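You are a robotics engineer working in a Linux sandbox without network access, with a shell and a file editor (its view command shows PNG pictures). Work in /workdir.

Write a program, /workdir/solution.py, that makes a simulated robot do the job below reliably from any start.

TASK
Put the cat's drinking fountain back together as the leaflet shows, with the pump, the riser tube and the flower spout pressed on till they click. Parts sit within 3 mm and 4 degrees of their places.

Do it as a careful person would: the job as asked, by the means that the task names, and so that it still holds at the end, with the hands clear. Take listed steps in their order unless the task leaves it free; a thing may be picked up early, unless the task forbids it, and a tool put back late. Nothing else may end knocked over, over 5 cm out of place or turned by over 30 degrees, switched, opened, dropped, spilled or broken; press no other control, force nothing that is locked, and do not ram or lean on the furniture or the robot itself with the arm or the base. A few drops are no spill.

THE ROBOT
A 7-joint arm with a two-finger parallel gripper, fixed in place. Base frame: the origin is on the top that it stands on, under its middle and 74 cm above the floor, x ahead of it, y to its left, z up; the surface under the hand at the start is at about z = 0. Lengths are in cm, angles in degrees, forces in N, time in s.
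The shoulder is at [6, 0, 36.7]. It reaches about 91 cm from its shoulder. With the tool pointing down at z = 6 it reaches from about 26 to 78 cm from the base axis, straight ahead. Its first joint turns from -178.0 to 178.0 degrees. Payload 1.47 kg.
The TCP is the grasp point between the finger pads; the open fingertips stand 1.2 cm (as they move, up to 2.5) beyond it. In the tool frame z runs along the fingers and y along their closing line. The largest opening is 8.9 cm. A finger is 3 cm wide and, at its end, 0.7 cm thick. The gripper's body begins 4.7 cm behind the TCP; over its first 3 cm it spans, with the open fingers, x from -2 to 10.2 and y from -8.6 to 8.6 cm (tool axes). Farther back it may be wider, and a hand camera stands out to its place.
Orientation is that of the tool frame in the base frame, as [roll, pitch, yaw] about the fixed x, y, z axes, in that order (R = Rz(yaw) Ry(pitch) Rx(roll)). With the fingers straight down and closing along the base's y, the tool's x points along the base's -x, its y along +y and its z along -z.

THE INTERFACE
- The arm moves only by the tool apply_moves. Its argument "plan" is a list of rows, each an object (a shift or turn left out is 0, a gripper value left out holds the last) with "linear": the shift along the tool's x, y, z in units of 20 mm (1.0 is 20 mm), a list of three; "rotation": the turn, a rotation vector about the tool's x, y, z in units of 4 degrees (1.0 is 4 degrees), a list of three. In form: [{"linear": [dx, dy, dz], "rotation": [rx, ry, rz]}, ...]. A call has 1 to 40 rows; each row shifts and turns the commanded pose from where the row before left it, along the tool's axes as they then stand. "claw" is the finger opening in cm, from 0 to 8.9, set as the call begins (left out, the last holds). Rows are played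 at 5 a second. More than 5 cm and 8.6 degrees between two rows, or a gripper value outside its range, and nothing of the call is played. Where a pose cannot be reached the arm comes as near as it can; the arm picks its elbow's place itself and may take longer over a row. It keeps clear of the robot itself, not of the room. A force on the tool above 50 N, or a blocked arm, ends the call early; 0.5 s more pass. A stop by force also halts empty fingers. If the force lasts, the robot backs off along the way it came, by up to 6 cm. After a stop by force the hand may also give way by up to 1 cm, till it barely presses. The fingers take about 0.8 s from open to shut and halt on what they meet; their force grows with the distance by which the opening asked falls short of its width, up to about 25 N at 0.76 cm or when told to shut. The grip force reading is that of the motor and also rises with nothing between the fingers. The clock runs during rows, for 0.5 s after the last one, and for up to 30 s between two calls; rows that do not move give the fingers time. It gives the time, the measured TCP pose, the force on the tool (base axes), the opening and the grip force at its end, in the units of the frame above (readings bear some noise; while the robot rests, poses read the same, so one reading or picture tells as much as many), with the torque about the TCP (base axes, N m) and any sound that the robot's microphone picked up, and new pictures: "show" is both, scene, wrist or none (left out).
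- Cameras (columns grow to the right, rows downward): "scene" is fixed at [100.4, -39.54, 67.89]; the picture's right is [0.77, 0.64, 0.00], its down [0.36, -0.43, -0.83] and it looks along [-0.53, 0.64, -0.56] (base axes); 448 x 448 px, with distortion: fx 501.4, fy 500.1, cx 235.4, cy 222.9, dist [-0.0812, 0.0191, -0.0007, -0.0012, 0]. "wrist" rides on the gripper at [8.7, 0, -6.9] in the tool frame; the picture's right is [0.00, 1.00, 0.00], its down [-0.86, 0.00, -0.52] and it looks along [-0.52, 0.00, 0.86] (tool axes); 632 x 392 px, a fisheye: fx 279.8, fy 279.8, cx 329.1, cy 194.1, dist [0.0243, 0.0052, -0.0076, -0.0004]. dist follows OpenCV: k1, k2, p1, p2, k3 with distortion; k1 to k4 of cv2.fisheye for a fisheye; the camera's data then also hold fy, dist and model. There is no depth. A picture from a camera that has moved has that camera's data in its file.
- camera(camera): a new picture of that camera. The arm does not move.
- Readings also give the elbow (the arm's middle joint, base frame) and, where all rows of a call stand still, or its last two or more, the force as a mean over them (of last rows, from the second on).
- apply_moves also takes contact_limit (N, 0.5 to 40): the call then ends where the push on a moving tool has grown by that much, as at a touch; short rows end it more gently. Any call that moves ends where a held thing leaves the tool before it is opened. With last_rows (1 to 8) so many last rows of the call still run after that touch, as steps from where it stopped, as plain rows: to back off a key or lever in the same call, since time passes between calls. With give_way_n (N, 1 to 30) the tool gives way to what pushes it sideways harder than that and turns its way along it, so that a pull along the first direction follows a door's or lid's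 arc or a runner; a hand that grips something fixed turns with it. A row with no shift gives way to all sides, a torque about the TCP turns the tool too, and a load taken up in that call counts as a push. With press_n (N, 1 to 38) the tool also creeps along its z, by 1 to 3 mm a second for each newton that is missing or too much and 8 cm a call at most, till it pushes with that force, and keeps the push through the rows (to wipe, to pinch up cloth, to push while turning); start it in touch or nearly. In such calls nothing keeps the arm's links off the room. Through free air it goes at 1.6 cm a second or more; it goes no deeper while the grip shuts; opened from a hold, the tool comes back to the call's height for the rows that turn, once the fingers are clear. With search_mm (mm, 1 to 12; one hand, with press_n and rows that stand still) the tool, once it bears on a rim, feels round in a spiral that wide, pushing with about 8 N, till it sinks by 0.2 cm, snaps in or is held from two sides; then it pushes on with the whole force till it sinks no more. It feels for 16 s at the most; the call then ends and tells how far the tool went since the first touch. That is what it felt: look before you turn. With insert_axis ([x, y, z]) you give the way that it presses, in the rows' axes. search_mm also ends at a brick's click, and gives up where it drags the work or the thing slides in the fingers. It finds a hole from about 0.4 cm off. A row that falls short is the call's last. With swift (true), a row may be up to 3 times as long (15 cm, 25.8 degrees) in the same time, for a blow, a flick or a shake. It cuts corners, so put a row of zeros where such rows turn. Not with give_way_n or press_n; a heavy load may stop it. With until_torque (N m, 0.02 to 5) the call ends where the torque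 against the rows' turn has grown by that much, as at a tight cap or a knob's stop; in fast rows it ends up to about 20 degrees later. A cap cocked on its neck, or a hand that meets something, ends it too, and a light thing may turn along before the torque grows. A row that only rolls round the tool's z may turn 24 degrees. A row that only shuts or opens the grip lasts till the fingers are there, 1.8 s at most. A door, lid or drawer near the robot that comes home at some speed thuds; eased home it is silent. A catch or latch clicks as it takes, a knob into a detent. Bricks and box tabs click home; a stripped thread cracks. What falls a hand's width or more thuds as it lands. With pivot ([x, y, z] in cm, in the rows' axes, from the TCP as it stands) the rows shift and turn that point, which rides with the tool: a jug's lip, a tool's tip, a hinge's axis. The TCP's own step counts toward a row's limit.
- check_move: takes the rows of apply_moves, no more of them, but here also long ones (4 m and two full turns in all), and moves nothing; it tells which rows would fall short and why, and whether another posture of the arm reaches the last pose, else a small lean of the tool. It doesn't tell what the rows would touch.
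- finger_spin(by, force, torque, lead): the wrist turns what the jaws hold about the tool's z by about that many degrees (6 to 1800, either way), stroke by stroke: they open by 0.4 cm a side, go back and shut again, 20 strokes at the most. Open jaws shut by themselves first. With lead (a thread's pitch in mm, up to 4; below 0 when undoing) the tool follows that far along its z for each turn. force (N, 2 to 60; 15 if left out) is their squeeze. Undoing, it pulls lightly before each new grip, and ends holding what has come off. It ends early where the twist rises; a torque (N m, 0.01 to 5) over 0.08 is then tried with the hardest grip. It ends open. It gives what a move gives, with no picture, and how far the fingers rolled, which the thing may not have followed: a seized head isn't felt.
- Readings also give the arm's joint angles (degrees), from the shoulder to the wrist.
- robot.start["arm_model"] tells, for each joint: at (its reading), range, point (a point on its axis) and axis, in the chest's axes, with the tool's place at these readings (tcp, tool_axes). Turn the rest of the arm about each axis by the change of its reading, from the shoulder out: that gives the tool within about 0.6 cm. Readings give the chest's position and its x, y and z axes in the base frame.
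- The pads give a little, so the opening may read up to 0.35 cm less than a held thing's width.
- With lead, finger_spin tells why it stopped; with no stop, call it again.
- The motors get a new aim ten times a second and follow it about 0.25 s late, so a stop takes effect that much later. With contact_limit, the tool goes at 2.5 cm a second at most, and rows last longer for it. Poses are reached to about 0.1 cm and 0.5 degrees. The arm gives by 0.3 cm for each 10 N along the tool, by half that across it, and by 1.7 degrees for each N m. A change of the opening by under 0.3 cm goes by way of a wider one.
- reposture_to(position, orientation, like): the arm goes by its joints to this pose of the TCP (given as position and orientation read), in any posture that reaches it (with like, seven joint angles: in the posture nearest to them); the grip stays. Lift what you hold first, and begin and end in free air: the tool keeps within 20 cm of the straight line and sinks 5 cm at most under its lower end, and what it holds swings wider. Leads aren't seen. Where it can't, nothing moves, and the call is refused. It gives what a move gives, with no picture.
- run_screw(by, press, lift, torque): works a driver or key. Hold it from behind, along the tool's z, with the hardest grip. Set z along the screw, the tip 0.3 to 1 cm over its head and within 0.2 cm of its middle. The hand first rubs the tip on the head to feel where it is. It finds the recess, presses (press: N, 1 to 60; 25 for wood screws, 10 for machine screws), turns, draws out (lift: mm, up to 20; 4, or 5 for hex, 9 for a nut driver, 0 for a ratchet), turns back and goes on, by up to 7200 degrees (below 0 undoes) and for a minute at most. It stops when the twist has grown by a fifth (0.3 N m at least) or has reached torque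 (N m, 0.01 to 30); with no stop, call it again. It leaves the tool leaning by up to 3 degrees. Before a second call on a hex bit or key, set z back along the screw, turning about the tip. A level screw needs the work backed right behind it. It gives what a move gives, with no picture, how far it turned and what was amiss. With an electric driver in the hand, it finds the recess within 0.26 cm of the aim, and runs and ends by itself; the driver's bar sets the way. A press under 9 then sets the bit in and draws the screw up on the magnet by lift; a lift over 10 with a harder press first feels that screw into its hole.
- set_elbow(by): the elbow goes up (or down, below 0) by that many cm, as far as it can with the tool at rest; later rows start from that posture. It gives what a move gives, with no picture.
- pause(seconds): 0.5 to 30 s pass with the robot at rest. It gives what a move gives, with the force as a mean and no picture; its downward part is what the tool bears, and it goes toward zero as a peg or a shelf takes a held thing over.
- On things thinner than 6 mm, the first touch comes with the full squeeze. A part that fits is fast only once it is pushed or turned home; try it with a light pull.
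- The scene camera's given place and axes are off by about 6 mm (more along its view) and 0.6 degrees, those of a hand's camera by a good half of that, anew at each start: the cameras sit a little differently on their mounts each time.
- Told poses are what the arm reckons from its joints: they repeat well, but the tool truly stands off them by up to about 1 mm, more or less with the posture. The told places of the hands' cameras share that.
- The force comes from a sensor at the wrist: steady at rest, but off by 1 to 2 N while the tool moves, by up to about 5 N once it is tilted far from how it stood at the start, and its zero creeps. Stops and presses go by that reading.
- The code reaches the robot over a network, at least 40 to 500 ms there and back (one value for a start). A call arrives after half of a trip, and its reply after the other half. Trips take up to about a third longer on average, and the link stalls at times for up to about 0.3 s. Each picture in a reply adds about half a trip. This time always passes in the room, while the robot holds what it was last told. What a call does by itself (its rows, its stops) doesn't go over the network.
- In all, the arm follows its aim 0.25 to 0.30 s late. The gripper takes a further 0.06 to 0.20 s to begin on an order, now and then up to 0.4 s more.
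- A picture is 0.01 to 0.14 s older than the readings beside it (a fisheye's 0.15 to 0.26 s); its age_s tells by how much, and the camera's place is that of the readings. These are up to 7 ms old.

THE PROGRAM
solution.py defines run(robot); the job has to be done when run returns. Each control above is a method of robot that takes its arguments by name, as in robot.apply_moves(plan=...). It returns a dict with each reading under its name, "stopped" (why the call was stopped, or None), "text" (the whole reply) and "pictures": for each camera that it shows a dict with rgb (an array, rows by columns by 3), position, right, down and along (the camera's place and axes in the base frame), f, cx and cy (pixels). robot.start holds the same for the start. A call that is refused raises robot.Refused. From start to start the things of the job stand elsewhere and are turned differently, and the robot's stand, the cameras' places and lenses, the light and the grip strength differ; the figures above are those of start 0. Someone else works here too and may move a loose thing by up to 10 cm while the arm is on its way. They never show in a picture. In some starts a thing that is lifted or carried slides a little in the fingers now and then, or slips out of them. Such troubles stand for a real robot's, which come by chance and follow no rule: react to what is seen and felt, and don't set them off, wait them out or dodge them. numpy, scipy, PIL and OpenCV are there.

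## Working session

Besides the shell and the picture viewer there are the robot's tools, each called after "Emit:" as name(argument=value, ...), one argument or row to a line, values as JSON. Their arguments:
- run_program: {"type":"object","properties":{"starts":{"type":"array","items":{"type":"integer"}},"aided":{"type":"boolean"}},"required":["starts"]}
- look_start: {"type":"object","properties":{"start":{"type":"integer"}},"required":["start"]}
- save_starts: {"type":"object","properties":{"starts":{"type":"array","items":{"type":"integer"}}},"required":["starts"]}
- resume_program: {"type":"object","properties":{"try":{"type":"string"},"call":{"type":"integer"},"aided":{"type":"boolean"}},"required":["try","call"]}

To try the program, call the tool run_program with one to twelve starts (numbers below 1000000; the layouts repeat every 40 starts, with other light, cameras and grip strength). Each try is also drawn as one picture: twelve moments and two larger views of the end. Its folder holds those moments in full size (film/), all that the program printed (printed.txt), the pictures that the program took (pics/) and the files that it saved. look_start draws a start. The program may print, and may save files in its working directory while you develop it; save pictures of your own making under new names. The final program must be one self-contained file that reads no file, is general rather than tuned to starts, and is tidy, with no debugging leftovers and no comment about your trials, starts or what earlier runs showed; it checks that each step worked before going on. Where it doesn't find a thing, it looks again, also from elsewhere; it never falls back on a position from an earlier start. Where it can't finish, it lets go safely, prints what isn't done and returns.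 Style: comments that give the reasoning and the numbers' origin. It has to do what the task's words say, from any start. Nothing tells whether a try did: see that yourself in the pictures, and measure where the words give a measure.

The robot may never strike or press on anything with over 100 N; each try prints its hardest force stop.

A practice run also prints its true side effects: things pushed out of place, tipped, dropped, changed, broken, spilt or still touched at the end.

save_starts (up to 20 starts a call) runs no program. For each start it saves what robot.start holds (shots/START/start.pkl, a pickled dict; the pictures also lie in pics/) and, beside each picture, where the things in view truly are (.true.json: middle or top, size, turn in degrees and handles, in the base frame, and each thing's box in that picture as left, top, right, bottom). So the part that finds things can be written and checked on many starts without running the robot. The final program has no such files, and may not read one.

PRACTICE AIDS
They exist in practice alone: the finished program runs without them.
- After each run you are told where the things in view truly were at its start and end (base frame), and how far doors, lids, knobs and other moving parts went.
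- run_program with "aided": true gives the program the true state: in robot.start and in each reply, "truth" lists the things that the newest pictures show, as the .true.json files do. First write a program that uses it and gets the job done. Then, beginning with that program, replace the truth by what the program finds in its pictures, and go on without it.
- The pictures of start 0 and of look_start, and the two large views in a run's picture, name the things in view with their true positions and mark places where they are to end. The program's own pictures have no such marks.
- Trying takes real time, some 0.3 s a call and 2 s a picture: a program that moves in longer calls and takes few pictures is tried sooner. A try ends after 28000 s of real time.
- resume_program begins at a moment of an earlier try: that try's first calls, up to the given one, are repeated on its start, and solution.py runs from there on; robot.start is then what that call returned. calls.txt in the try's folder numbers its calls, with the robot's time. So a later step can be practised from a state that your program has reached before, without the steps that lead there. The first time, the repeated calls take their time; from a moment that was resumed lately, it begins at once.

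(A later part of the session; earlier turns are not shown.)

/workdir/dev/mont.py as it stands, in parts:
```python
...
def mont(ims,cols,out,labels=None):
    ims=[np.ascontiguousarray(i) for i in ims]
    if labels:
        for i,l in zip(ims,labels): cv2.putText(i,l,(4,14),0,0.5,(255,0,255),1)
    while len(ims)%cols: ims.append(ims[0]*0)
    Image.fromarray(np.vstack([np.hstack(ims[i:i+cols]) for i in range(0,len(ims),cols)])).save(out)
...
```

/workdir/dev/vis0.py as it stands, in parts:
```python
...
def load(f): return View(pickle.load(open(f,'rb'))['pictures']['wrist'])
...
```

```bash
cd /workdir && cat dev/base.py dev/lib.py dev/mont.py dev/t1.py
```

```text
import numpy as np, os, sys, pickle, time
from scipy.spatial.transform import Rotation as Rot
def Rof(r): return Rot.from_euler('xyz', r['orientation'], degrees=True).as_matrix()
def Rdown(yaw):
    # tool x points at azimuth yaw
    a=np.radians(yaw); x=np.array([np.cos(a),np.sin(a),0]); z=np.array([0,0,-1.]); return np.c_[x,np.cross(z,x),z]
def rows(p0,R0,p1,R1,step=3.0,ang=7.0):
    rv=Rot.from_matrix(R0.T@R1).as_rotvec(); d=np.asarray(p1,float)-p0
    n=max(1,int(np.ceil(max(np.linalg.norm(d)/step,np.degrees(np.linalg.norm(rv))/ang))))
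    out=[];R=R0
    for i in range(n):
        out.append({'linear':(R.T@d/n/2).tolist(),'rotation':(np.degrees(rv)/n/4).tolist()})
        R=R@Rot.from_rotvec(rv/n).as_matrix()
    return out
class A:
    def __init__(s,robot): s.r=robot; s.last=robot.start; s.n=0
    @property
    def p(s): return np.array(s.last['position'],float)
    @property
    def R(s): return Rof(s.last)
    def go(s,p,R=None,step=3.0,ang=7.0,quiet=False,**kw):
        if R is None:R=s.R
        rs=rows(s.p,s.R,p,R,step,ang)
        for i in range(0,len(rs),40):
            s.last=s.r.apply_moves(plan=rs[i:i+40],**kw)
        if not quiet: print('go',np.round(p,2),'->',s.last['position'],'angerr %.2f'%np.degrees(Rot.from_matrix(R.T@s.R).magnitude()),s.last['stopped'],s.last['joint angles'],'F',s.last['contact_force'],'t',s.last['t'])
        return s.last
    def still(s,n=1,**kw):
        s.last=s.r.apply_moves(plan=[{}]*n,**kw); return s.last
    def pic(s,name,cam='wrist'):
        r=s.r.camera(camera=cam)
        pickle.dump(r,open(name+'.pkl','wb'))
        return r
CAMP=np.array([8.7,0,-6.9]); CAMR=np.c_[[0,1,0],[-0.8551,0,-0.5184],[-0.5184,0,0.8551]]
def tool_for_cam(target,along,down,dist):
    along=np.array(along,float);along/=np.linalg.norm(along);down=np.array(down,float);down-=along*(down@along);down/=np.linalg.norm(down)
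    C=np.c_[np.cross(down,along),down,along]; R=C@CAMR.T; R=Rot.from_matrix(R).as_matrix()
    return np.array(target)-along*dist-R@CAMP,R
class Kin:
    def __init__(s,start):
        m=start['arm_model']; s.at=np.array(m['at']); s.pt=np.array(m['point'],float)+start['chest position']; s.ax=np.array(m['axis'],float); s.ax/=np.linalg.norm(s.ax,axis=1)[:,None]
        s.tcp=np.array(m['tcp'])+start['chest position']; s.R0=Rot.from_matrix(np.array(m['tool_axes']).T).as_matrix(); s.rng=np.array(m['range'])
    def fk(s,q):
        R=np.eye(3);t=np.zeros(3);P=[];Ax=[]
        for i in range(7):
            P.append(R@s.pt[i]+t);Ax.append(R@s.ax[i])
            Ri=Rot.from_rotvec(s.ax[i]*np.radians(q[i]-s.at[i])).as_matrix()
            t=t+R@(s.pt[i]-Ri@s.pt[i]);R=R@Ri
        return R@s.tcp+t,R@s.R0,np.array(P),np.array(Ax)
    def ik(s,p,R):
        az=np.degrees(np.arctan2(p[1],p[0]-6)); yaw=np.degrees(np.arctan2(R[1,0],R[0,0]))
        q=np.array([az,10,0,80,0,70,(az-yaw+180)%360-180.])
        for it in range(100):
            pp,RR,P,Ax=s.fk(q); e=np.r_[p-pp,20*Rot.from_matrix(R@RR.T).as_rotvec()]
            J=np.r_[np.cross(Ax,pp-P).T,20*Ax.T]; J[:,2]=0
            dq=np.degrees(J.T@np.linalg.solve(J@J.T+1.0*np.eye(6),e)); q=q+dq*min(1,15/np.abs(dq).max()); q=np.clip(q,s.rng[:,0],s.rng[:,1])
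            if np.linalg.norm(e)<.02:break
        return q,np.linalg.norm(e)
def repost(a,K,p,R):
    q,e=K.ik(np.array(p,float),R)
    a.last=a.r.reposture_to(position=[float(v) for v in p],orientation=Rot.from_matrix(R).as_euler('xyz',degrees=True).tolist(),like=q.tolist())
    print('repost',np.round(q,1),round(e,2),'->',a.last['position'],a.last['joint angles'],a.last['t'],a.last['stopped'])
def azim(p): return np.degrees(np.arctan2(p[1],p[0]-6))
def hdir(a): return np.array([np.cos(np.radians(a)),np.sin(np.radians(a)),0])
def tip(g): return np.interp(g,[0,1.5,2.6,3.4,4.5,5.5,7,8.9],[2.45,2.54,2.53,2.47,2.36,2.2,1.88,1.24])
class B(A):
    def __init__(s,robot):
        A.__init__(s,robot); s.cp=s.p; s.cR=s.R; s.K=Kin(robot.start)
    def log(s,tag):
        l=s.last; ex=[x for x in l['text'].split('\n') if x.split(':')[0] not in('t','position','orientation','contact_force','torque','finger_gap','grasp_force','joint angles','elbow','chest position','chest axes',"joints allow a turn about the tool's z of")]
        print('%-10s'%tag,l['t'],l['position'],'dp',np.round(s.p-s.cp,2),'da',np.round(np.degrees(Rot.from_matrix(s.R@s.cR.T).as_rotvec()),1),'F',l['contact_force'],'gap',l['finger_gap'],l['grasp_force'],ex)
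    def go(s,p,R=None,step=3.0,ang=7.0,tag='go',tail=0,**kw):
        if R is None:R=s.cR
        p=np.array(p,float); rs=rows(s.cp,s.cR,p,R,step,ang)+[{}]*tail; p0=s.cp
        for i in range(0,len(rs),40):
            s.last=s.r.apply_moves(plan=rs[i:i+40],**kw)
            if s.last['stopped']: break
        s.cp,s.cR=p,R
        if s.last['stopped']:
            d=(p-p0)/(np.linalg.norm(p-p0)+1e-9); s.cp=p0+d*((s.p-p0)@d)
        s.log(tag); return s.last
    def fine(s,p,tol=.03,n=4):
        p=np.array(p,float); s.go(p,tag='fine0',step=1.5)
        for i in range(n):
            e=p-s.p
            if np.linalg.norm(e[:2])<tol:break
            s.go(s.cp+e*.8,tag='fine')
        s.cp=p
    def repost(s,p,R):
        repost(s,s.K,p,R); s.cp=np.array(p,float); s.cR=R
    def claw(s,g,n=1):
        s.last=s.r.apply_moves(plan=[{}]*n,claw=g); s.log('claw')
    def press(s,f,n=8,**kw):
        s.last=s.r.apply_moves(plan=[{}]*n,press_n=f,**kw); s.cp=np.r_[s.cp[:2],s.p[2]]; s.log('press')
    def truth(s,n):
        r=s.r.camera(camera='scene'); T={t['name'].split()[-1]:t for t in r['truth']}
        t=T.get(n); print('   TRUTH',n,t and (t['centre'],t['yaw'],t['tilt'],t['foot_top_z'])); return t
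import sys,glob,pickle,json,time
sys.path.insert(0,'/workdir/dev')
from mont import *
exec(''.join(open(f).read() for f in sorted(glob.glob('/workdir/src/*.py'))))
NM={'basin':'basin','pump':'pump','block':'foam','tube':'tube','carrier':'carrier','filter':'filter','lid':'lid','spout':'flower','leaflet':'leaflet','fern':'fern'}
def truths(ts): return {NM[t['name'].split()[-1]]:t for t in ts}
def start_truth(s):
    T={}
    for c in('scene','wrist'): T.update(truths(json.load(open(f'/workdir/shots/{s%40}/pics/000_{c}.true.json'))['things']))
    return T
def pk(f,gap=8.88,**k):
    r=pickle.load(open(f,'rb')); c=list(r['pictures'])[0]
    return View(r['pictures'][c],gap if c=='wrist' else None,**k)
import pickle,sys,glob,numpy as np,cv2
from PIL import Image
def mont(ims,cols,out,labels=None):
    ims=[np.ascontiguousarray(i) for i in ims]
    if labels:
        for i,l in zip(ims,labels): cv2.putText(i,l,(4,14),0,0.5,(255,0,255),1)
    while len(ims)%cols: ims.append(ims[0]*0)
    Image.fromarray(np.vstack([np.hstack(ims[i:i+cols]) for i in range(0,len(ims),cols)])).save(out)
def crop(f,w,h,z,gamma=1.0,c=(329,194)):
    im=pickle.load(open(f,'rb'))['pictures']['wrist']['rgb']
    im=im[max(0,c[1]-h):c[1]+h,c[0]-w:c[0]+w][::-1,::-1]
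    im=(255*(im/255.)**gamma).astype(np.uint8)
    return cv2.resize(im,None,fx=z,fy=z,interpolation=cv2.INTER_CUBIC)
from lib import *
np.set_printoptions(precision=2,suppress=True,linewidth=200)
print('basin from start pictures')
o=[]
for s in range(40):
    d=pickle.load(open(f'/workdir/shots/{s}/start.pkl','rb')); T=start_truth(s)
    vs=[View(d['pictures']['scene'])]
    c=Chart(vs,(35,0),75,.5).candidates(LOOKS['basin'],least=.02)
    o.append('%d:%s'%(s,','.join('%.2f/%.1f'%(a,apart(p,T['basin']['centre'])) for a,p in c[:2])))
print('  '.join(o))
for d in sorted(glob.glob('/workdir/runs/008_*')):
    s=int(d.split('start')[1]); T=start_truth(s); t0=time.time()
    vs=[pk(f'{d}/high{i}.pkl') for i in range(4)]
    ch=Chart(vs,T['basin']['centre'],68,.4); o=[]
    for n in LOOKS:
        c=ch.candidates(LOOKS[n],least=.05); o.append(n[:4]+' '+','.join('%.2f/%.1f'%(a,apart(p,T[n]['centre'])) for a,p in c[:2]))
    print(s,' | '.join(o),'%.1fs'%(time.time()-t0))
ims=[]
for g in (8.9,5.5,3.4,1.5):
    v=pk(f'/workdir/runs/006_start10/gap{g}.pkl',g); im=v.rgb.copy(); im[cv2.Canny(v.valid*255,50,100)>0]=(255,0,0); ims.append((255*(im/255.)**.6).astype(np.uint8))
mont(ims,2,'/workdir/view/a.png')
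```

```bash
cd /workdir && cat dev/vis0.py dev/meas.py; cat solution.py | tail -60; cat tab.txt | head -50; nproc; free -g
```

```text
import numpy as np, cv2, pickle, glob
from scipy.spatial.transform import Rotation as Rot
from scipy.ndimage import map_coordinates, gaussian_filter1d
from scipy.optimize import least_squares
class View:
    def __init__(s,pic):
        s.rgb=pic['rgb']; s.pos0=np.array(pic['position'],float); s.C0=Rot.from_matrix(np.c_[pic['right'],pic['down'],pic['along']]).as_matrix()
        s.f=np.array([pic['f'],pic.get('fy',pic['f'])]); s.c=np.array([pic['cx'],pic['cy']]); s.k=np.array(pic['dist']); s.fish=pic['model']=='fisheye'
        s.cal(np.zeros(6)); f=s.rgb.astype(np.float32); s.F={}
        r,g,b=f[...,0],f[...,1],f[...,2]; y=(r+g+b)/3
        s.F={'y':y,'blue':(b-r),'green':g-(r+b)/2,'cool':200*(b-r)/(y+20),'yellow':(r+g)/2-b}
    def cal(s,c): s.pos=s.pos0+s.C0@c[:3]; s.C=s.C0@Rot.from_rotvec(np.radians(c[3:])).as_matrix()
    def proj(s,P):
        q=(P-s.pos)@s.C; r=np.hypot(q[...,0],q[...,1])+1e-9; t=np.arctan2(r,q[...,2]); t2=t*t; k=s.k
        return q[...,:2]*(t*(1+t2*(k[0]+t2*(k[1]+t2*(k[2]+t2*k[3]))))/r)[...,None]*s.f+s.c
    def ray(s,uv):
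        m=(np.array(uv,float)-s.c)/s.f; d=np.linalg.norm(m,axis=-1)+1e-9; t=d.copy(); k=s.k
        for _ in range(10): t2=t*t; t=d/(1+t2*(k[0]+t2*(k[1]+t2*(k[2]+t2*k[3]))))
        return np.concatenate([m*(np.sin(t)/d)[...,None],np.cos(t)[...,None]],-1)@s.C.T
    def hit(s,uv,z):
        d=s.ray(uv); return s.pos+d*((z-s.pos[2])/d[...,2])[...,None]
def load(f): return View(pickle.load(open(f,'rb'))['pictures']['wrist'])
def circle(c,r,z,n=60,a0=0,a1=360):
    a=np.radians(np.linspace(a0,a1,n,endpoint=False)); o=np.c_[np.cos(a),np.sin(a),0*a]
    return np.r_[c[:2],z]+r*o, np.c_[-o[:,1],o[:,0],0*a], o
def seg(p,q,out,n=10):
    t=np.linspace(.12,.88,n)[:,None]; p=np.array(p,float);q=np.array(q,float)
    return p+t*(q-p), np.tile((q-p)/np.linalg.norm(q-p),(n,1)), np.tile(out,(n,1))
def measure(v,cur,ch,sign,w,ridge=False):
    P,T,O=cur; u=v.proj(P); t=v.proj(P+.01*T)-u; t/=np.linalg.norm(t,axis=1)[:,None]; n=np.c_[-t[:,1],t[:,0]]
    n*=np.sign(((v.proj(P+.01*O)-u)*n).sum(1))[:,None]
    s=np.arange(-w-3,w+3.01,.25); pr=0
    for d in(-1,0,1):
        xy=u[:,None]+s[None,:,None]*n[:,None]+d*t[:,None]; pr=pr+map_coordinates(v.F[ch],[xy[...,1],xy[...,0]],order=1,mode='nearest')/3
    g=(-gaussian_filter1d(pr,4,axis=1,order=2)*16 if ridge else gaussian_filter1d(pr,2.5,axis=1,order=1)*4)*sign
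    g=g[:,12:-12]; s=s[12:-12]; i=np.clip(g.argmax(1),1,len(s)-2); k=np.arange(len(i)); a,b,c=g[k,i-1],g[k,i],g[k,i+1]
    off=s[i]+.25*np.clip((a-c)/(2*(a-2*b+c)-1e-9),-1,1)
    return u+off[:,None]*n,n,(b>2)&(b>=a)&(b>=c)
def fit(views,model,x0,sig,ws=(8,5,3,2,2),verbose=True):
    names=list(x0); x=np.array([x0[n] for n in names],float); s=np.array([sig.get(n,0) for n in names]); free=s>0; xp=x.copy()
    def setup(x):
        d=dict(zip(names,x)); c=np.array([d['c%d'%i] for i in range(6)])
        for _,v in views: v.cal(c)
        return d
    for w in ws:
        d=setup(x); M=[[measure(v,c[0],c[1],c[2],w,len(c)>3) for c in model(d,k,v)] for k,v in views]
        def res(y):
            xx=x.copy(); xx[free]=y; d=setup(xx); o=[]
            for (k,v),m in zip(views,M):
                for c,(q,n,ok) in zip(model(d,k,v),m): o.append((((v.proj(c[0][0])-q)*n).sum(1))[ok])
            return np.concatenate(o+[.3*(y-xp[free])/s[free]])
        r=least_squares(res,x[free],loss='cauchy',f_scale=max(.3,w/6),max_nfev=15); x[free]=r.x
    d=setup(x)
    if verbose: print('med res',np.median(np.abs(r.fun)),{n:round(float(d[n]),3) for n,f in zip(names,free) if f})
    return d,M
def draw(v,curs,z=4,box=None):
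    im=cv2.resize(v.rgb,None,fx=z,fy=z,interpolation=cv2.INTER_CUBIC); U=np.vstack([v.proj(c[0][0]) for c in curs])
    for u in U: cv2.circle(im,tuple(int(a) for a in (u+.5)*z),1,(255,0,0),-1)
    c=(U.min(0)+U.max(0))/2*z; h=box or int((U.max(0)-U.min(0)).max()*z/2+20)
    return cv2.getRectSubPix(im,(2*h,2*h),(float(c[0]),float(c[1])))
from vis0 import *
from mont import mont
D='/workdir/runs/005_start10/'
def rz(a): return Rot.from_euler('z',a,degrees=True).as_matrix()
def boxsil(v,c,yaw,hx,hy,z0,z1,ch,sign):
    R=rz(yaw); c=np.r_[c[:2],(z0+z1)/2]; h=np.array([hx,hy,(z1-z0)/2]); out=[]
    e=R.T@(v.pos0-c)
    for i in range(3):
        j,k=(i+1)%3,(i+2)%3
        for a in(-1,1):
            for b in(-1,1):
                if (a*e[j]>h[j]+.6)!=(b*e[k]>h[k]+.6):
                    p=np.zeros(3);p[j]=a*h[j];p[k]=b*h[k];q=p.copy();p[i]=-h[i];q[i]=h[i];o=np.zeros(3);o[j]=a;o[k]=b
                    out.append((seg(c+R@p,c+R@q,R@o,8),ch,sign))
    return out
def model(d,k,v):
    c=np.array([d[k+'x'],d[k+'y'],0]); az=np.degrees(np.arctan2(*(v.pos0-np.array(X0c[k]))[1::-1]))
    if k=='basin':
        R=rz(d['basinw']); o=[(circle(c,d['ri'],d['rz'],80,az+40,az+320),'blue',1),(circle(c,d['ro'],d['rz'],50,az+80,az+280),'blue',-1)]
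        z=d['fz']
        for x in('fx0','fx1','fx2'): o.append((seg(c+R@[d[x],-d['fy'],z],c+R@[d[x],d['fy'],z],R@[1,0,0]),'blue',1,'r'))
        for s in(-1,1): o.append((seg(c+R@[d['fx0'],s*d['fy'],z],c+R@[d['fx2'],s*d['fy'],z],R@[0,1,0],20),'blue',1,'r'))
        return o
    if k=='pump': return boxsil(v,c,d['pumpw'],d['phx'],d['phy'],d['pz0'],d['pz1'],'y',1)+[(circle(c,d['pr'],d['pz2'],16),'y',1)]
    if k=='block': return boxsil(v,c,d['blockw'],d['bhx'],d['bhy'],0,d['bz1'],'blue',-1)
    if k=='tube': return [(circle(c,d['tr'],d['tz'],20),'y',1),(circle(c,d['tfr'],d['tfz'],12,az-80,az+80),'y',-1)]
    if k=='spout': return [(circle(c,d['sr'],d['sz'],20,az-100,az+100),'yellow',-1),(circle(c,d['sr2'],d['sz2'],12,az+130,az+230),'yellow',-1)]
    if k=='lid': return [(circle(c,d['lr'],d['lz'],60),'blue',-1),(circle(c,d['lhr'],d['lhz'],20),'y',1)]
    if k=='carrier': return [(circle(c,d['cr'],d['cz'],60,az+60,az+300),'blue',-1),(circle(c,d['chr'],d['chz'],20),'y',1)]
    if k=='filter': return [(circle(c,d['gr'],d['gz'],60,az+60,az+300),'blue',-1),(circle(c,d['ghr'],d['ghz'],30),'y',1),(circle(c,d['gho'],d['ghz'],30),'y',-1)]
X0c=dict(basin=(47.1,8.5,0),pump=(47.2,35.9,0),block=(61.9,13.4,0),tube=(38.1,20.9,0),spout=(57.9,-2.3,0),lid=(42.4,-14.8,0),carrier=(66.6,27.3,0),filter=(19.9,-21.8,0))
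x0={};sig={}
for k,c in X0c.items(): x0[k+'x'],x0[k+'y']=c[:2]
for i in range(6): x0['c%d'%i]=0
x0.update(basinw=-40,pumpw=-88,blockw=131,ri=8.15,ro=8.5,rz=7.2,fz=.6,fx0=-2.25,fx1=2.25,fx2=4.5,fy=1.95,phx=2,phy=1.7,pz0=0.1,pz1=3.0,pr=.25,pz2=3.9,bhx=.9,bhy=1.7,bz1=2.8,tr=.36,tz=7.,tfr=1.07,tfz=.3,sr=.9,sz=2.1,sr2=.75,sz2=2.7,lr=8.6,lz=.15,lhr=.9,lhz=2.7,cr=7.75,cz=1.3,chr=.9,chz=2.0,gr=7,gz=.8,ghr=1.6,gho=2.0,ghz=2.3)
V={k:[(k,load(f)) for f in sorted(glob.glob(D+k+'_*.pkl'))] for k in X0c}
sig={'c%d'%i:.4 for i in range(6)}
d,_=fit(V['basin']+V['lid']+V['block'],model,x0,sig,(10,6,3))
sig.update({k+a:.2 for k in('basin','pump','tube') for a in'xy'},basinw=1,pumpw=1,**{n:.3 for n in 'ri ro fz fx0 fx1 fx2 fy phx phy pz0 pz1 pr pz2 tr tfr tfz'.split()})
d,_=fit(V['basin']+V['pump']+V['tube'],model,d,sig,(5,3,2,2))
for k,ns in dict(block='blockw bhx bhy bz1',spout='sr sz sr2 sz2',lid='lr lz lhr lhz',carrier='cr cz chr chz',filter='gr gz ghr gho ghz').items():
    d,_=fit(V[k],model,d,{n:.5 for n in ns.split()+[k+'x',k+'y']},(6,4,3,2))
ims=[cv2.resize(draw(V[k][i][1],model(d,k,V[k][i][1])),(500,500),interpolation=cv2.INTER_AREA) for k,i in(('basin',0),('pump',0),('pump',3),('tube',1),('block',0),('spout',0),('lid',0),('carrier',0),('filter',0))]
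mont(ims,3,'/workdir/view/a.png')
pickle.dump(d,open('/workdir/dev/geo.pkl','wb'))
    def ik(s,p,R):
        az=np.degrees(np.arctan2(p[1],p[0]-6)); yaw=np.degrees(np.arctan2(R[1,0],R[0,0]))
        q=np.array([az,10,0,80,0,70,(az-yaw+180)%360-180.])
        for it in range(100):
            pp,RR,P,Ax=s.fk(q); e=np.r_[p-pp,20*Rot.from_matrix(R@RR.T).as_rotvec()]
            J=np.r_[np.cross(Ax,pp-P).T,20*Ax.T]; J[:,2]=0
            dq=np.degrees(J.T@np.linalg.solve(J@J.T+1.0*np.eye(6),e)); q=q+dq*min(1,15/np.abs(dq).max()); q=np.clip(q,s.rng[:,0],s.rng[:,1])
            if np.linalg.norm(e)<.02:break
        return q,np.linalg.norm(e)
def repost(a,K,p,R):
    q,e=K.ik(np.array(p,float),R)
    a.last=a.r.reposture_to(position=[float(v) for v in p],orientation=Rot.from_matrix(R).as_euler('xyz',degrees=True).tolist(),like=q.tolist())
    print('repost',np.round(q,1),round(e,2),'->',a.last['position'],a.last['joint angles'],a.last['t'],a.last['stopped'])
def azim(p): return np.degrees(np.arctan2(p[1],p[0]-6))
def hdir(a): return np.array([np.cos(np.radians(a)),np.sin(np.radians(a)),0])
def tip(g): return np.interp(g,[0,1.5,2.6,3.4,4.5,5.5,7,8.9],[2.45,2.54,2.53,2.47,2.36,2.2,1.88,1.24])
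class B(A):
    def __init__(s,robot):
        A.__init__(s,robot); s.cp=s.p; s.cR=s.R; s.K=Kin(robot.start)
    def log(s,tag):
        l=s.last; ex=[x for x in l['text'].split('\n') if x.split(':')[0] not in('t','position','orientation','contact_force','torque','finger_gap','grasp_force','joint angles','elbow','chest position','chest axes',"joints allow a turn about the tool's z of")]
        print('%-10s'%tag,l['t'],l['position'],'dp',np.round(s.p-s.cp,2),'da',np.round(np.degrees(Rot.from_matrix(s.R@s.cR.T).as_rotvec()),1),'F',l['contact_force'],'gap',l['finger_gap'],l['grasp_force'],ex)
    def go(s,p,R=None,step=3.0,ang=7.0,tag='go',tail=0,**kw):
        if R is None:R=s.cR
        p=np.array(p,float); rs=rows(s.cp,s.cR,p,R,step,ang)+[{}]*tail; p0=s.cp
        for i in range(0,len(rs),40):
            s.last=s.r.apply_moves(plan=rs[i:i+40],**kw)
            if s.last['stopped']: break
        s.cp,s.cR=p,R
        if s.last['stopped']:
            d=(p-p0)/(np.linalg.norm(p-p0)+1e-9); s.cp=p0+d*((s.p-p0)@d)
        s.log(tag); return s.last
    def fine(s,p,tol=.03,n=4):
        p=np.array(p,float); s.go(p,tag='fine0',step=1.5)
        for i in range(n):
            e=p-s.p
            if np.linalg.norm(e[:2])<tol:break
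            s.go(s.cp+e*.8,tag='fine')
        s.cp=p
    def repost(s,p,R):
        repost(s,s.K,p,R); s.cp=np.array(p,float); s.cR=R
    def claw(s,g,n=1):
        s.last=s.r.apply_moves(plan=[{}]*n,claw=g); s.log('claw')
    def press(s,f,n=8,**kw):
        s.last=s.r.apply_moves(plan=[{}]*n,press_n=f,**kw); s.cp=np.r_[s.cp[:2],s.p[2]]; s.log('press')
    def truth(s,n):
        r=s.r.camera(camera='scene'); T={t['name'].split()[-1]:t for t in r['truth']}
        t=T.get(n); print('   TRUTH',n,t and (t['centre'],t['yaw'],t['tilt'],t['foot_top_z'])); return t
def run(robot):
    a=B(robot)
    T={t['name'].split()[-1]:t for t in robot.start['truth']}
    b=np.array(T['basin']['centre'][:2]); az=azim(b)
    a.go(np.r_[a.cp[:2],36])
    a.repost(np.r_[b,34],Rdown(az-135))
    for i,y in enumerate((-135,-45,45,135)):
        a.go(np.r_[b,34],Rdown(az+y),ang=8,tail=1); a.pic('high%d'%i)
    a.pic('scene','scene')
    for i,y in enumerate((135,45,-45,-135)):
        a.go(np.r_[b,15],Rdown(az+y),ang=8,tail=1); a.pic('low%d'%i)
    print(a.last['joint angles'])
0 tcp [40.42, 16.17, 34.41] [180.0, 0.0, -180.0] cam [100.4  -39.54  67.89] 501.4 (448, 448, 3) (392, 632, 3) 279.8
    carbon filter        [78.1, 28.2, 1.2] r=83 [14.0, 14.0, 2.3] 9.0 0 [0.0, 2.3] []
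    cordless pump        [38.7, 50.0, 2.0] r=63 [4.0, 3.4, 3.9] -158.0 0 [0.0, 3.9] []
    filter carrier       [10.0, 39.6, 1.0] r=41 [15.5, 15.5, 2.0] 0.0 0 [0.0, 2.0] []
    flower spout         [28.6, 16.4, 1.4] r=33 [4.5, 4.5, 2.7] 37.0 0 [0.0, 2.7] []
    foam block           [36.6, 19.1, 1.4] r=41 [1.8, 3.4, 2.8] 85.0 0 [0.0, 2.8] []
    fountain basin       [38.8, 33.3, 3.6] r=51 [17.0, 17.0, 7.2] -101.0 0 [0.0, 7.2] []
    riser tube           [46.7, 13.8, 3.5] r=49 [2.2, 2.1, 7.0] 8.0 0 [0.0, 7.0] []
    steel drinking lid   [60.4, 40.7, 1.4] r=73 [17.2, 17.2, 2.7] 0.0 0 [0.0, 2.7] []
1 tcp [46.04, -4.91, 31.19] [-180.0, 0.0, -179.9] cam [-41.41   2.53  79.28] 427.1 (448, 448, 3) (392, 632, 3) 279.8
    carbon filter        [-8.5, -29.5, 1.2] r=31 [14.0, 14.0, 2.3] -177.0 0 [0.0, 2.3] []
    cordless pump        [28.5, -17.9, 2.0] r=34 [4.0, 3.4, 3.9] 112.0 0 [0.0, 3.9] []
    filter carrier       [64.1, -33.8, 1.0] r=72 [15.5, 15.5, 2.0] -149.0 0 [0.0, 2.0] []
    flower spout         [45.5, -20.1, 1.4] r=50 [4.5, 4.5, 2.7] 48.0 0 [0.0, 2.7] []
    foam block           [29.5, -24.0, 1.4] r=38 [1.8, 3.4, 2.8] -33.0 0 [0.0, 2.8] []
    fountain basin       [33.9, -41.7, 3.6] r=54 [17.0, 17.0, 7.2] -27.0 0 [0.0, 7.2] []
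    riser tube           [35.8, -18.6, 3.5] r=40 [2.2, 2.1, 7.0] -156.0 0 [0.0, 7.0] []
    steel drinking lid   [10.6, -39.4, 1.4] r=41 [17.2, 17.2, 2.7] -172.0 0 [0.0, 2.7] []
2 tcp [46.07, 20.37, 33.99] [-179.9, 0.1, 179.9] cam [72.59 51.41 87.73] 485.6 (448, 448, 3) (392, 632, 3) 279.8
    carbon filter        [14.9, -26.6, 1.2] r=30 [14.0, 14.0, 2.3] -105.0 0 [0.0, 2.3] []
    cordless pump        [67.3, -2.5, 2.0] r=67 [4.0, 3.4, 3.9] 144.0 0 [0.0, 3.9] []
    filter carrier       [67.4, 18.8, 1.0] r=70 [15.5, 15.5, 2.0] -140.0 0 [0.0, 2.0] []
    flower spout         [52.7, 24.5, 1.4] r=58 [4.5, 4.5, 2.7] 162.0 0 [0.0, 2.7] []
    foam block           [61.0, 0.7, 1.4] r=61 [1.8, 3.4, 2.8] 71.0 0 [0.0, 2.8] []
    fountain basin       [45.7, 5.9, 3.6] r=46 [17.0, 17.0, 7.2] 33.0 0 [0.0, 7.2] []
    riser tube           [51.0, -16.7, 3.5] r=54 [2.2, 2.1, 7.0] -151.0 0 [0.0, 7.0] []
    steel drinking lid   [32.7, -15.3, 1.4] r=36 [17.2, 17.2, 2.7] -135.0 0 [0.0, 2.7] []
3 tcp [41.21, -24.81, 36.17] [179.9, 0.0, -179.9] cam [50.52 80.51 79.06] 432.8 (448, 448, 3) (392, 632, 3) 279.8
    carbon filter        [21.7, -33.2, 1.2] r=40 [14.0, 14.0, 2.3] -156.0 0 [0.0, 2.3] []
    cordless pump        [50.5, -4.4, 2.0] r=51 [4.0, 3.4, 3.9] -144.0 0 [0.0, 3.9] []
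    filter carrier       [73.3, 17.8, 1.0] r=75 [15.5, 15.5, 2.0] -158.0 0 [0.0, 2.0] []
    flower spout         [61.0, 3.6, 1.4] r=61 [4.5, 4.5, 2.7] -46.0 0 [0.0, 2.7] []
    foam block           [19.4, -8.5, 1.4] r=21 [1.8, 3.4, 2.8] 47.0 0 [0.0, 2.8] []
    fountain basin       [41.7, 12.2, 3.6] r=43 [17.0, 17.0, 7.2] 53.0 0 [0.0, 7.2] []
    leaflet              [65.9, -22.8, 13.3] r=70 [42.0, 19.3, 26.5] -129.0 0 [0.0, 26.5] []
    riser tube           [52.4, 23.0, 3.5] r=57 [2.2, 2.1, 7.0] 49.0 0 [0.0, 7.0] []
    steel drinking lid   [38.1, -18.2, 1.4] r=42 [17.2, 17.2, 2.7] -135.0 0 [0.0, 2.7] []
4 tcp [20.37, -44.71, 29.52] [180.0, 0.0, -180.0] cam [ 98.17  26.48 121.76] 570.5 (448, 448, 3) (392, 632, 3) 279.8
    carbon filter        [-4.2, -28.7, 1.2] r=29 [14.0, 14.0, 2.3] 148.0 0 [0.0, 2.3] []
    cordless pump        [44.2, -23.7, 2.0] r=50 [4.0, 3.4, 3.9] 84.0 0 [0.0, 3.9] []
    filter carrier       [60.1, -23.6, 1.0] r=65 [15.5, 15.5, 2.0] 165.0 0 [0.0, 2.0] []
    flower spout         [53.3, -3.3, 1.4] r=53 [4.5, 4.5, 2.7] 66.0 0 [0.0, 2.7] []
    foam block           [38.9, -26.4, 1.4] r=47 [1.8, 3.4, 2.8] -148.0 0 [0.0, 2.8] []
    fountain basin       [33.3, -1.7, 3.6] r=33 [17.0, 17.0, 7.2] 82.0 0 [0.0, 7.2] []
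    leaflet              [38.8, -50.2, 13.3] r=63 [42.0, 19.3, 26.5] -176.0 0 [0.0, 26.5] []
    riser tube           [44.4, -29.7, 3.5] r=53 [2.2, 2.1, 7.0] 136.0 0 [0.0, 7.0] []
    steel drinking lid   [23.7, -26.7, 1.4] r=36 [17.2, 17.2, 2.7] 2.0 0 [0.0, 2.7] []
5 tcp [36.26, 14.7, 29.2] [-179.9, -0.1, 180.0] cam [112.05  33.49  65.16] 388.4 (448, 448, 3) (392, 632, 3) 279.8
    carbon filter        [7.3, -30.5, 1.2] r=31 [14.0, 14.0, 2.3] 171.0 0 [0.0, 2.3] []
    cordless pump        [45.7, -37.6, 2.0] r=59 [4.0, 3.4, 3.9] -13.0 0 [0.0, 3.9] []
2
               total        used        free      shared  buff/cache   available
Mem:               3           0           3           0           0           3
Swap:              0           0           0
```

View /workdir/start0/pics/000_scene.png

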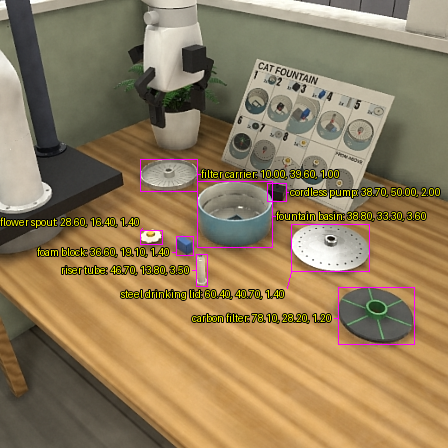

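```bash
cd /workdir/dev && python3 -c "
from lib import *
ims=[]
for n in ['pump','block','tube','carrier','filter','lid','spout']:
    for k in ['above','lift','hover']:
        try: ims.append(pickle.load(open(f'/workdir/runs/007_start10/{n}_{k}.pkl','rb'))['pictures']['wrist']['rgb'])
        except Exception as e: ims.append(np.zeros((392,632,3),np.uint8))
mont(ims[:12],3,'/workdir/view/a.png'); mont(ims[12:],3,'/workdir/view/b.png')
"; ls /workdir/runs /workdir/runs/007_start10; cat /workdir/tab2.py
```

```text
/workdir/runs:
002_start1
004_start0
005_start10
006_start10
007_start10
008_start0
008_start1
008_start11
008_start12
008_start2
008_start3
008_start4
008_start5
008_start6
008_start7
008_start8
008_start9

/workdir/runs/007_start10:
block_above.pkl
block_around.pkl
block_done.pkl
block_grip.pkl
block_hover.pkl
block_lift.pkl
calls.txt
carrier_above.pkl
carrier_around.pkl
carrier_done.pkl
carrier_grip.pkl
carrier_hover.pkl
carrier_lift.pkl
film
film.png
filter_above.pkl
filter_around.pkl
filter_done.pkl
filter_grip.pkl
filter_hover.pkl
filter_lift.pkl
lid_above.pkl
lid_around.pkl
lid_done.pkl
lid_grip.pkl
lid_hover.pkl
lid_lift.pkl
pics
printed.txt
pump_above.pkl
pump_around.pkl
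pump_done.pkl
pump_grip.pkl
pump_hover.pkl
pump_lift.pkl
solution.py
spout_above.pkl
spout_around.pkl
spout_done.pkl
spout_grip.pkl
spout_hover.pkl
spout_lift.pkl
tube_above.pkl
tube_around.pkl
tube_done.pkl
tube_grip.pkl
tube_hover.pkl
tube_lift.pkl
import json,pickle,numpy as np
names=['fountain basin','cordless pump','foam block','riser tube','filter carrier','carbon filter','steel drinking lid','flower spout','leaflet']
alln=set()
for s in range(40):
    T={}
    for c in('scene','wrist'):
        for t in json.load(open(f'shots/{s}/pics/000_{c}.true.json'))['things']: T[t['name']]=t
    alln|={(n,tuple(T[n]['size']),T[n]['tilt']) for n in T}
    print('%2d'%s,' | '.join(('%4.0f %4.0f r%2.0f'%(T[n]['centre'][0],T[n]['centre'][1],np.hypot(*T[n]['centre'][:2])) if n in T else ' '*13) for n in names), T.get('leaflet',{}).get('yaw'))
for a in sorted(alln):print(a)
```

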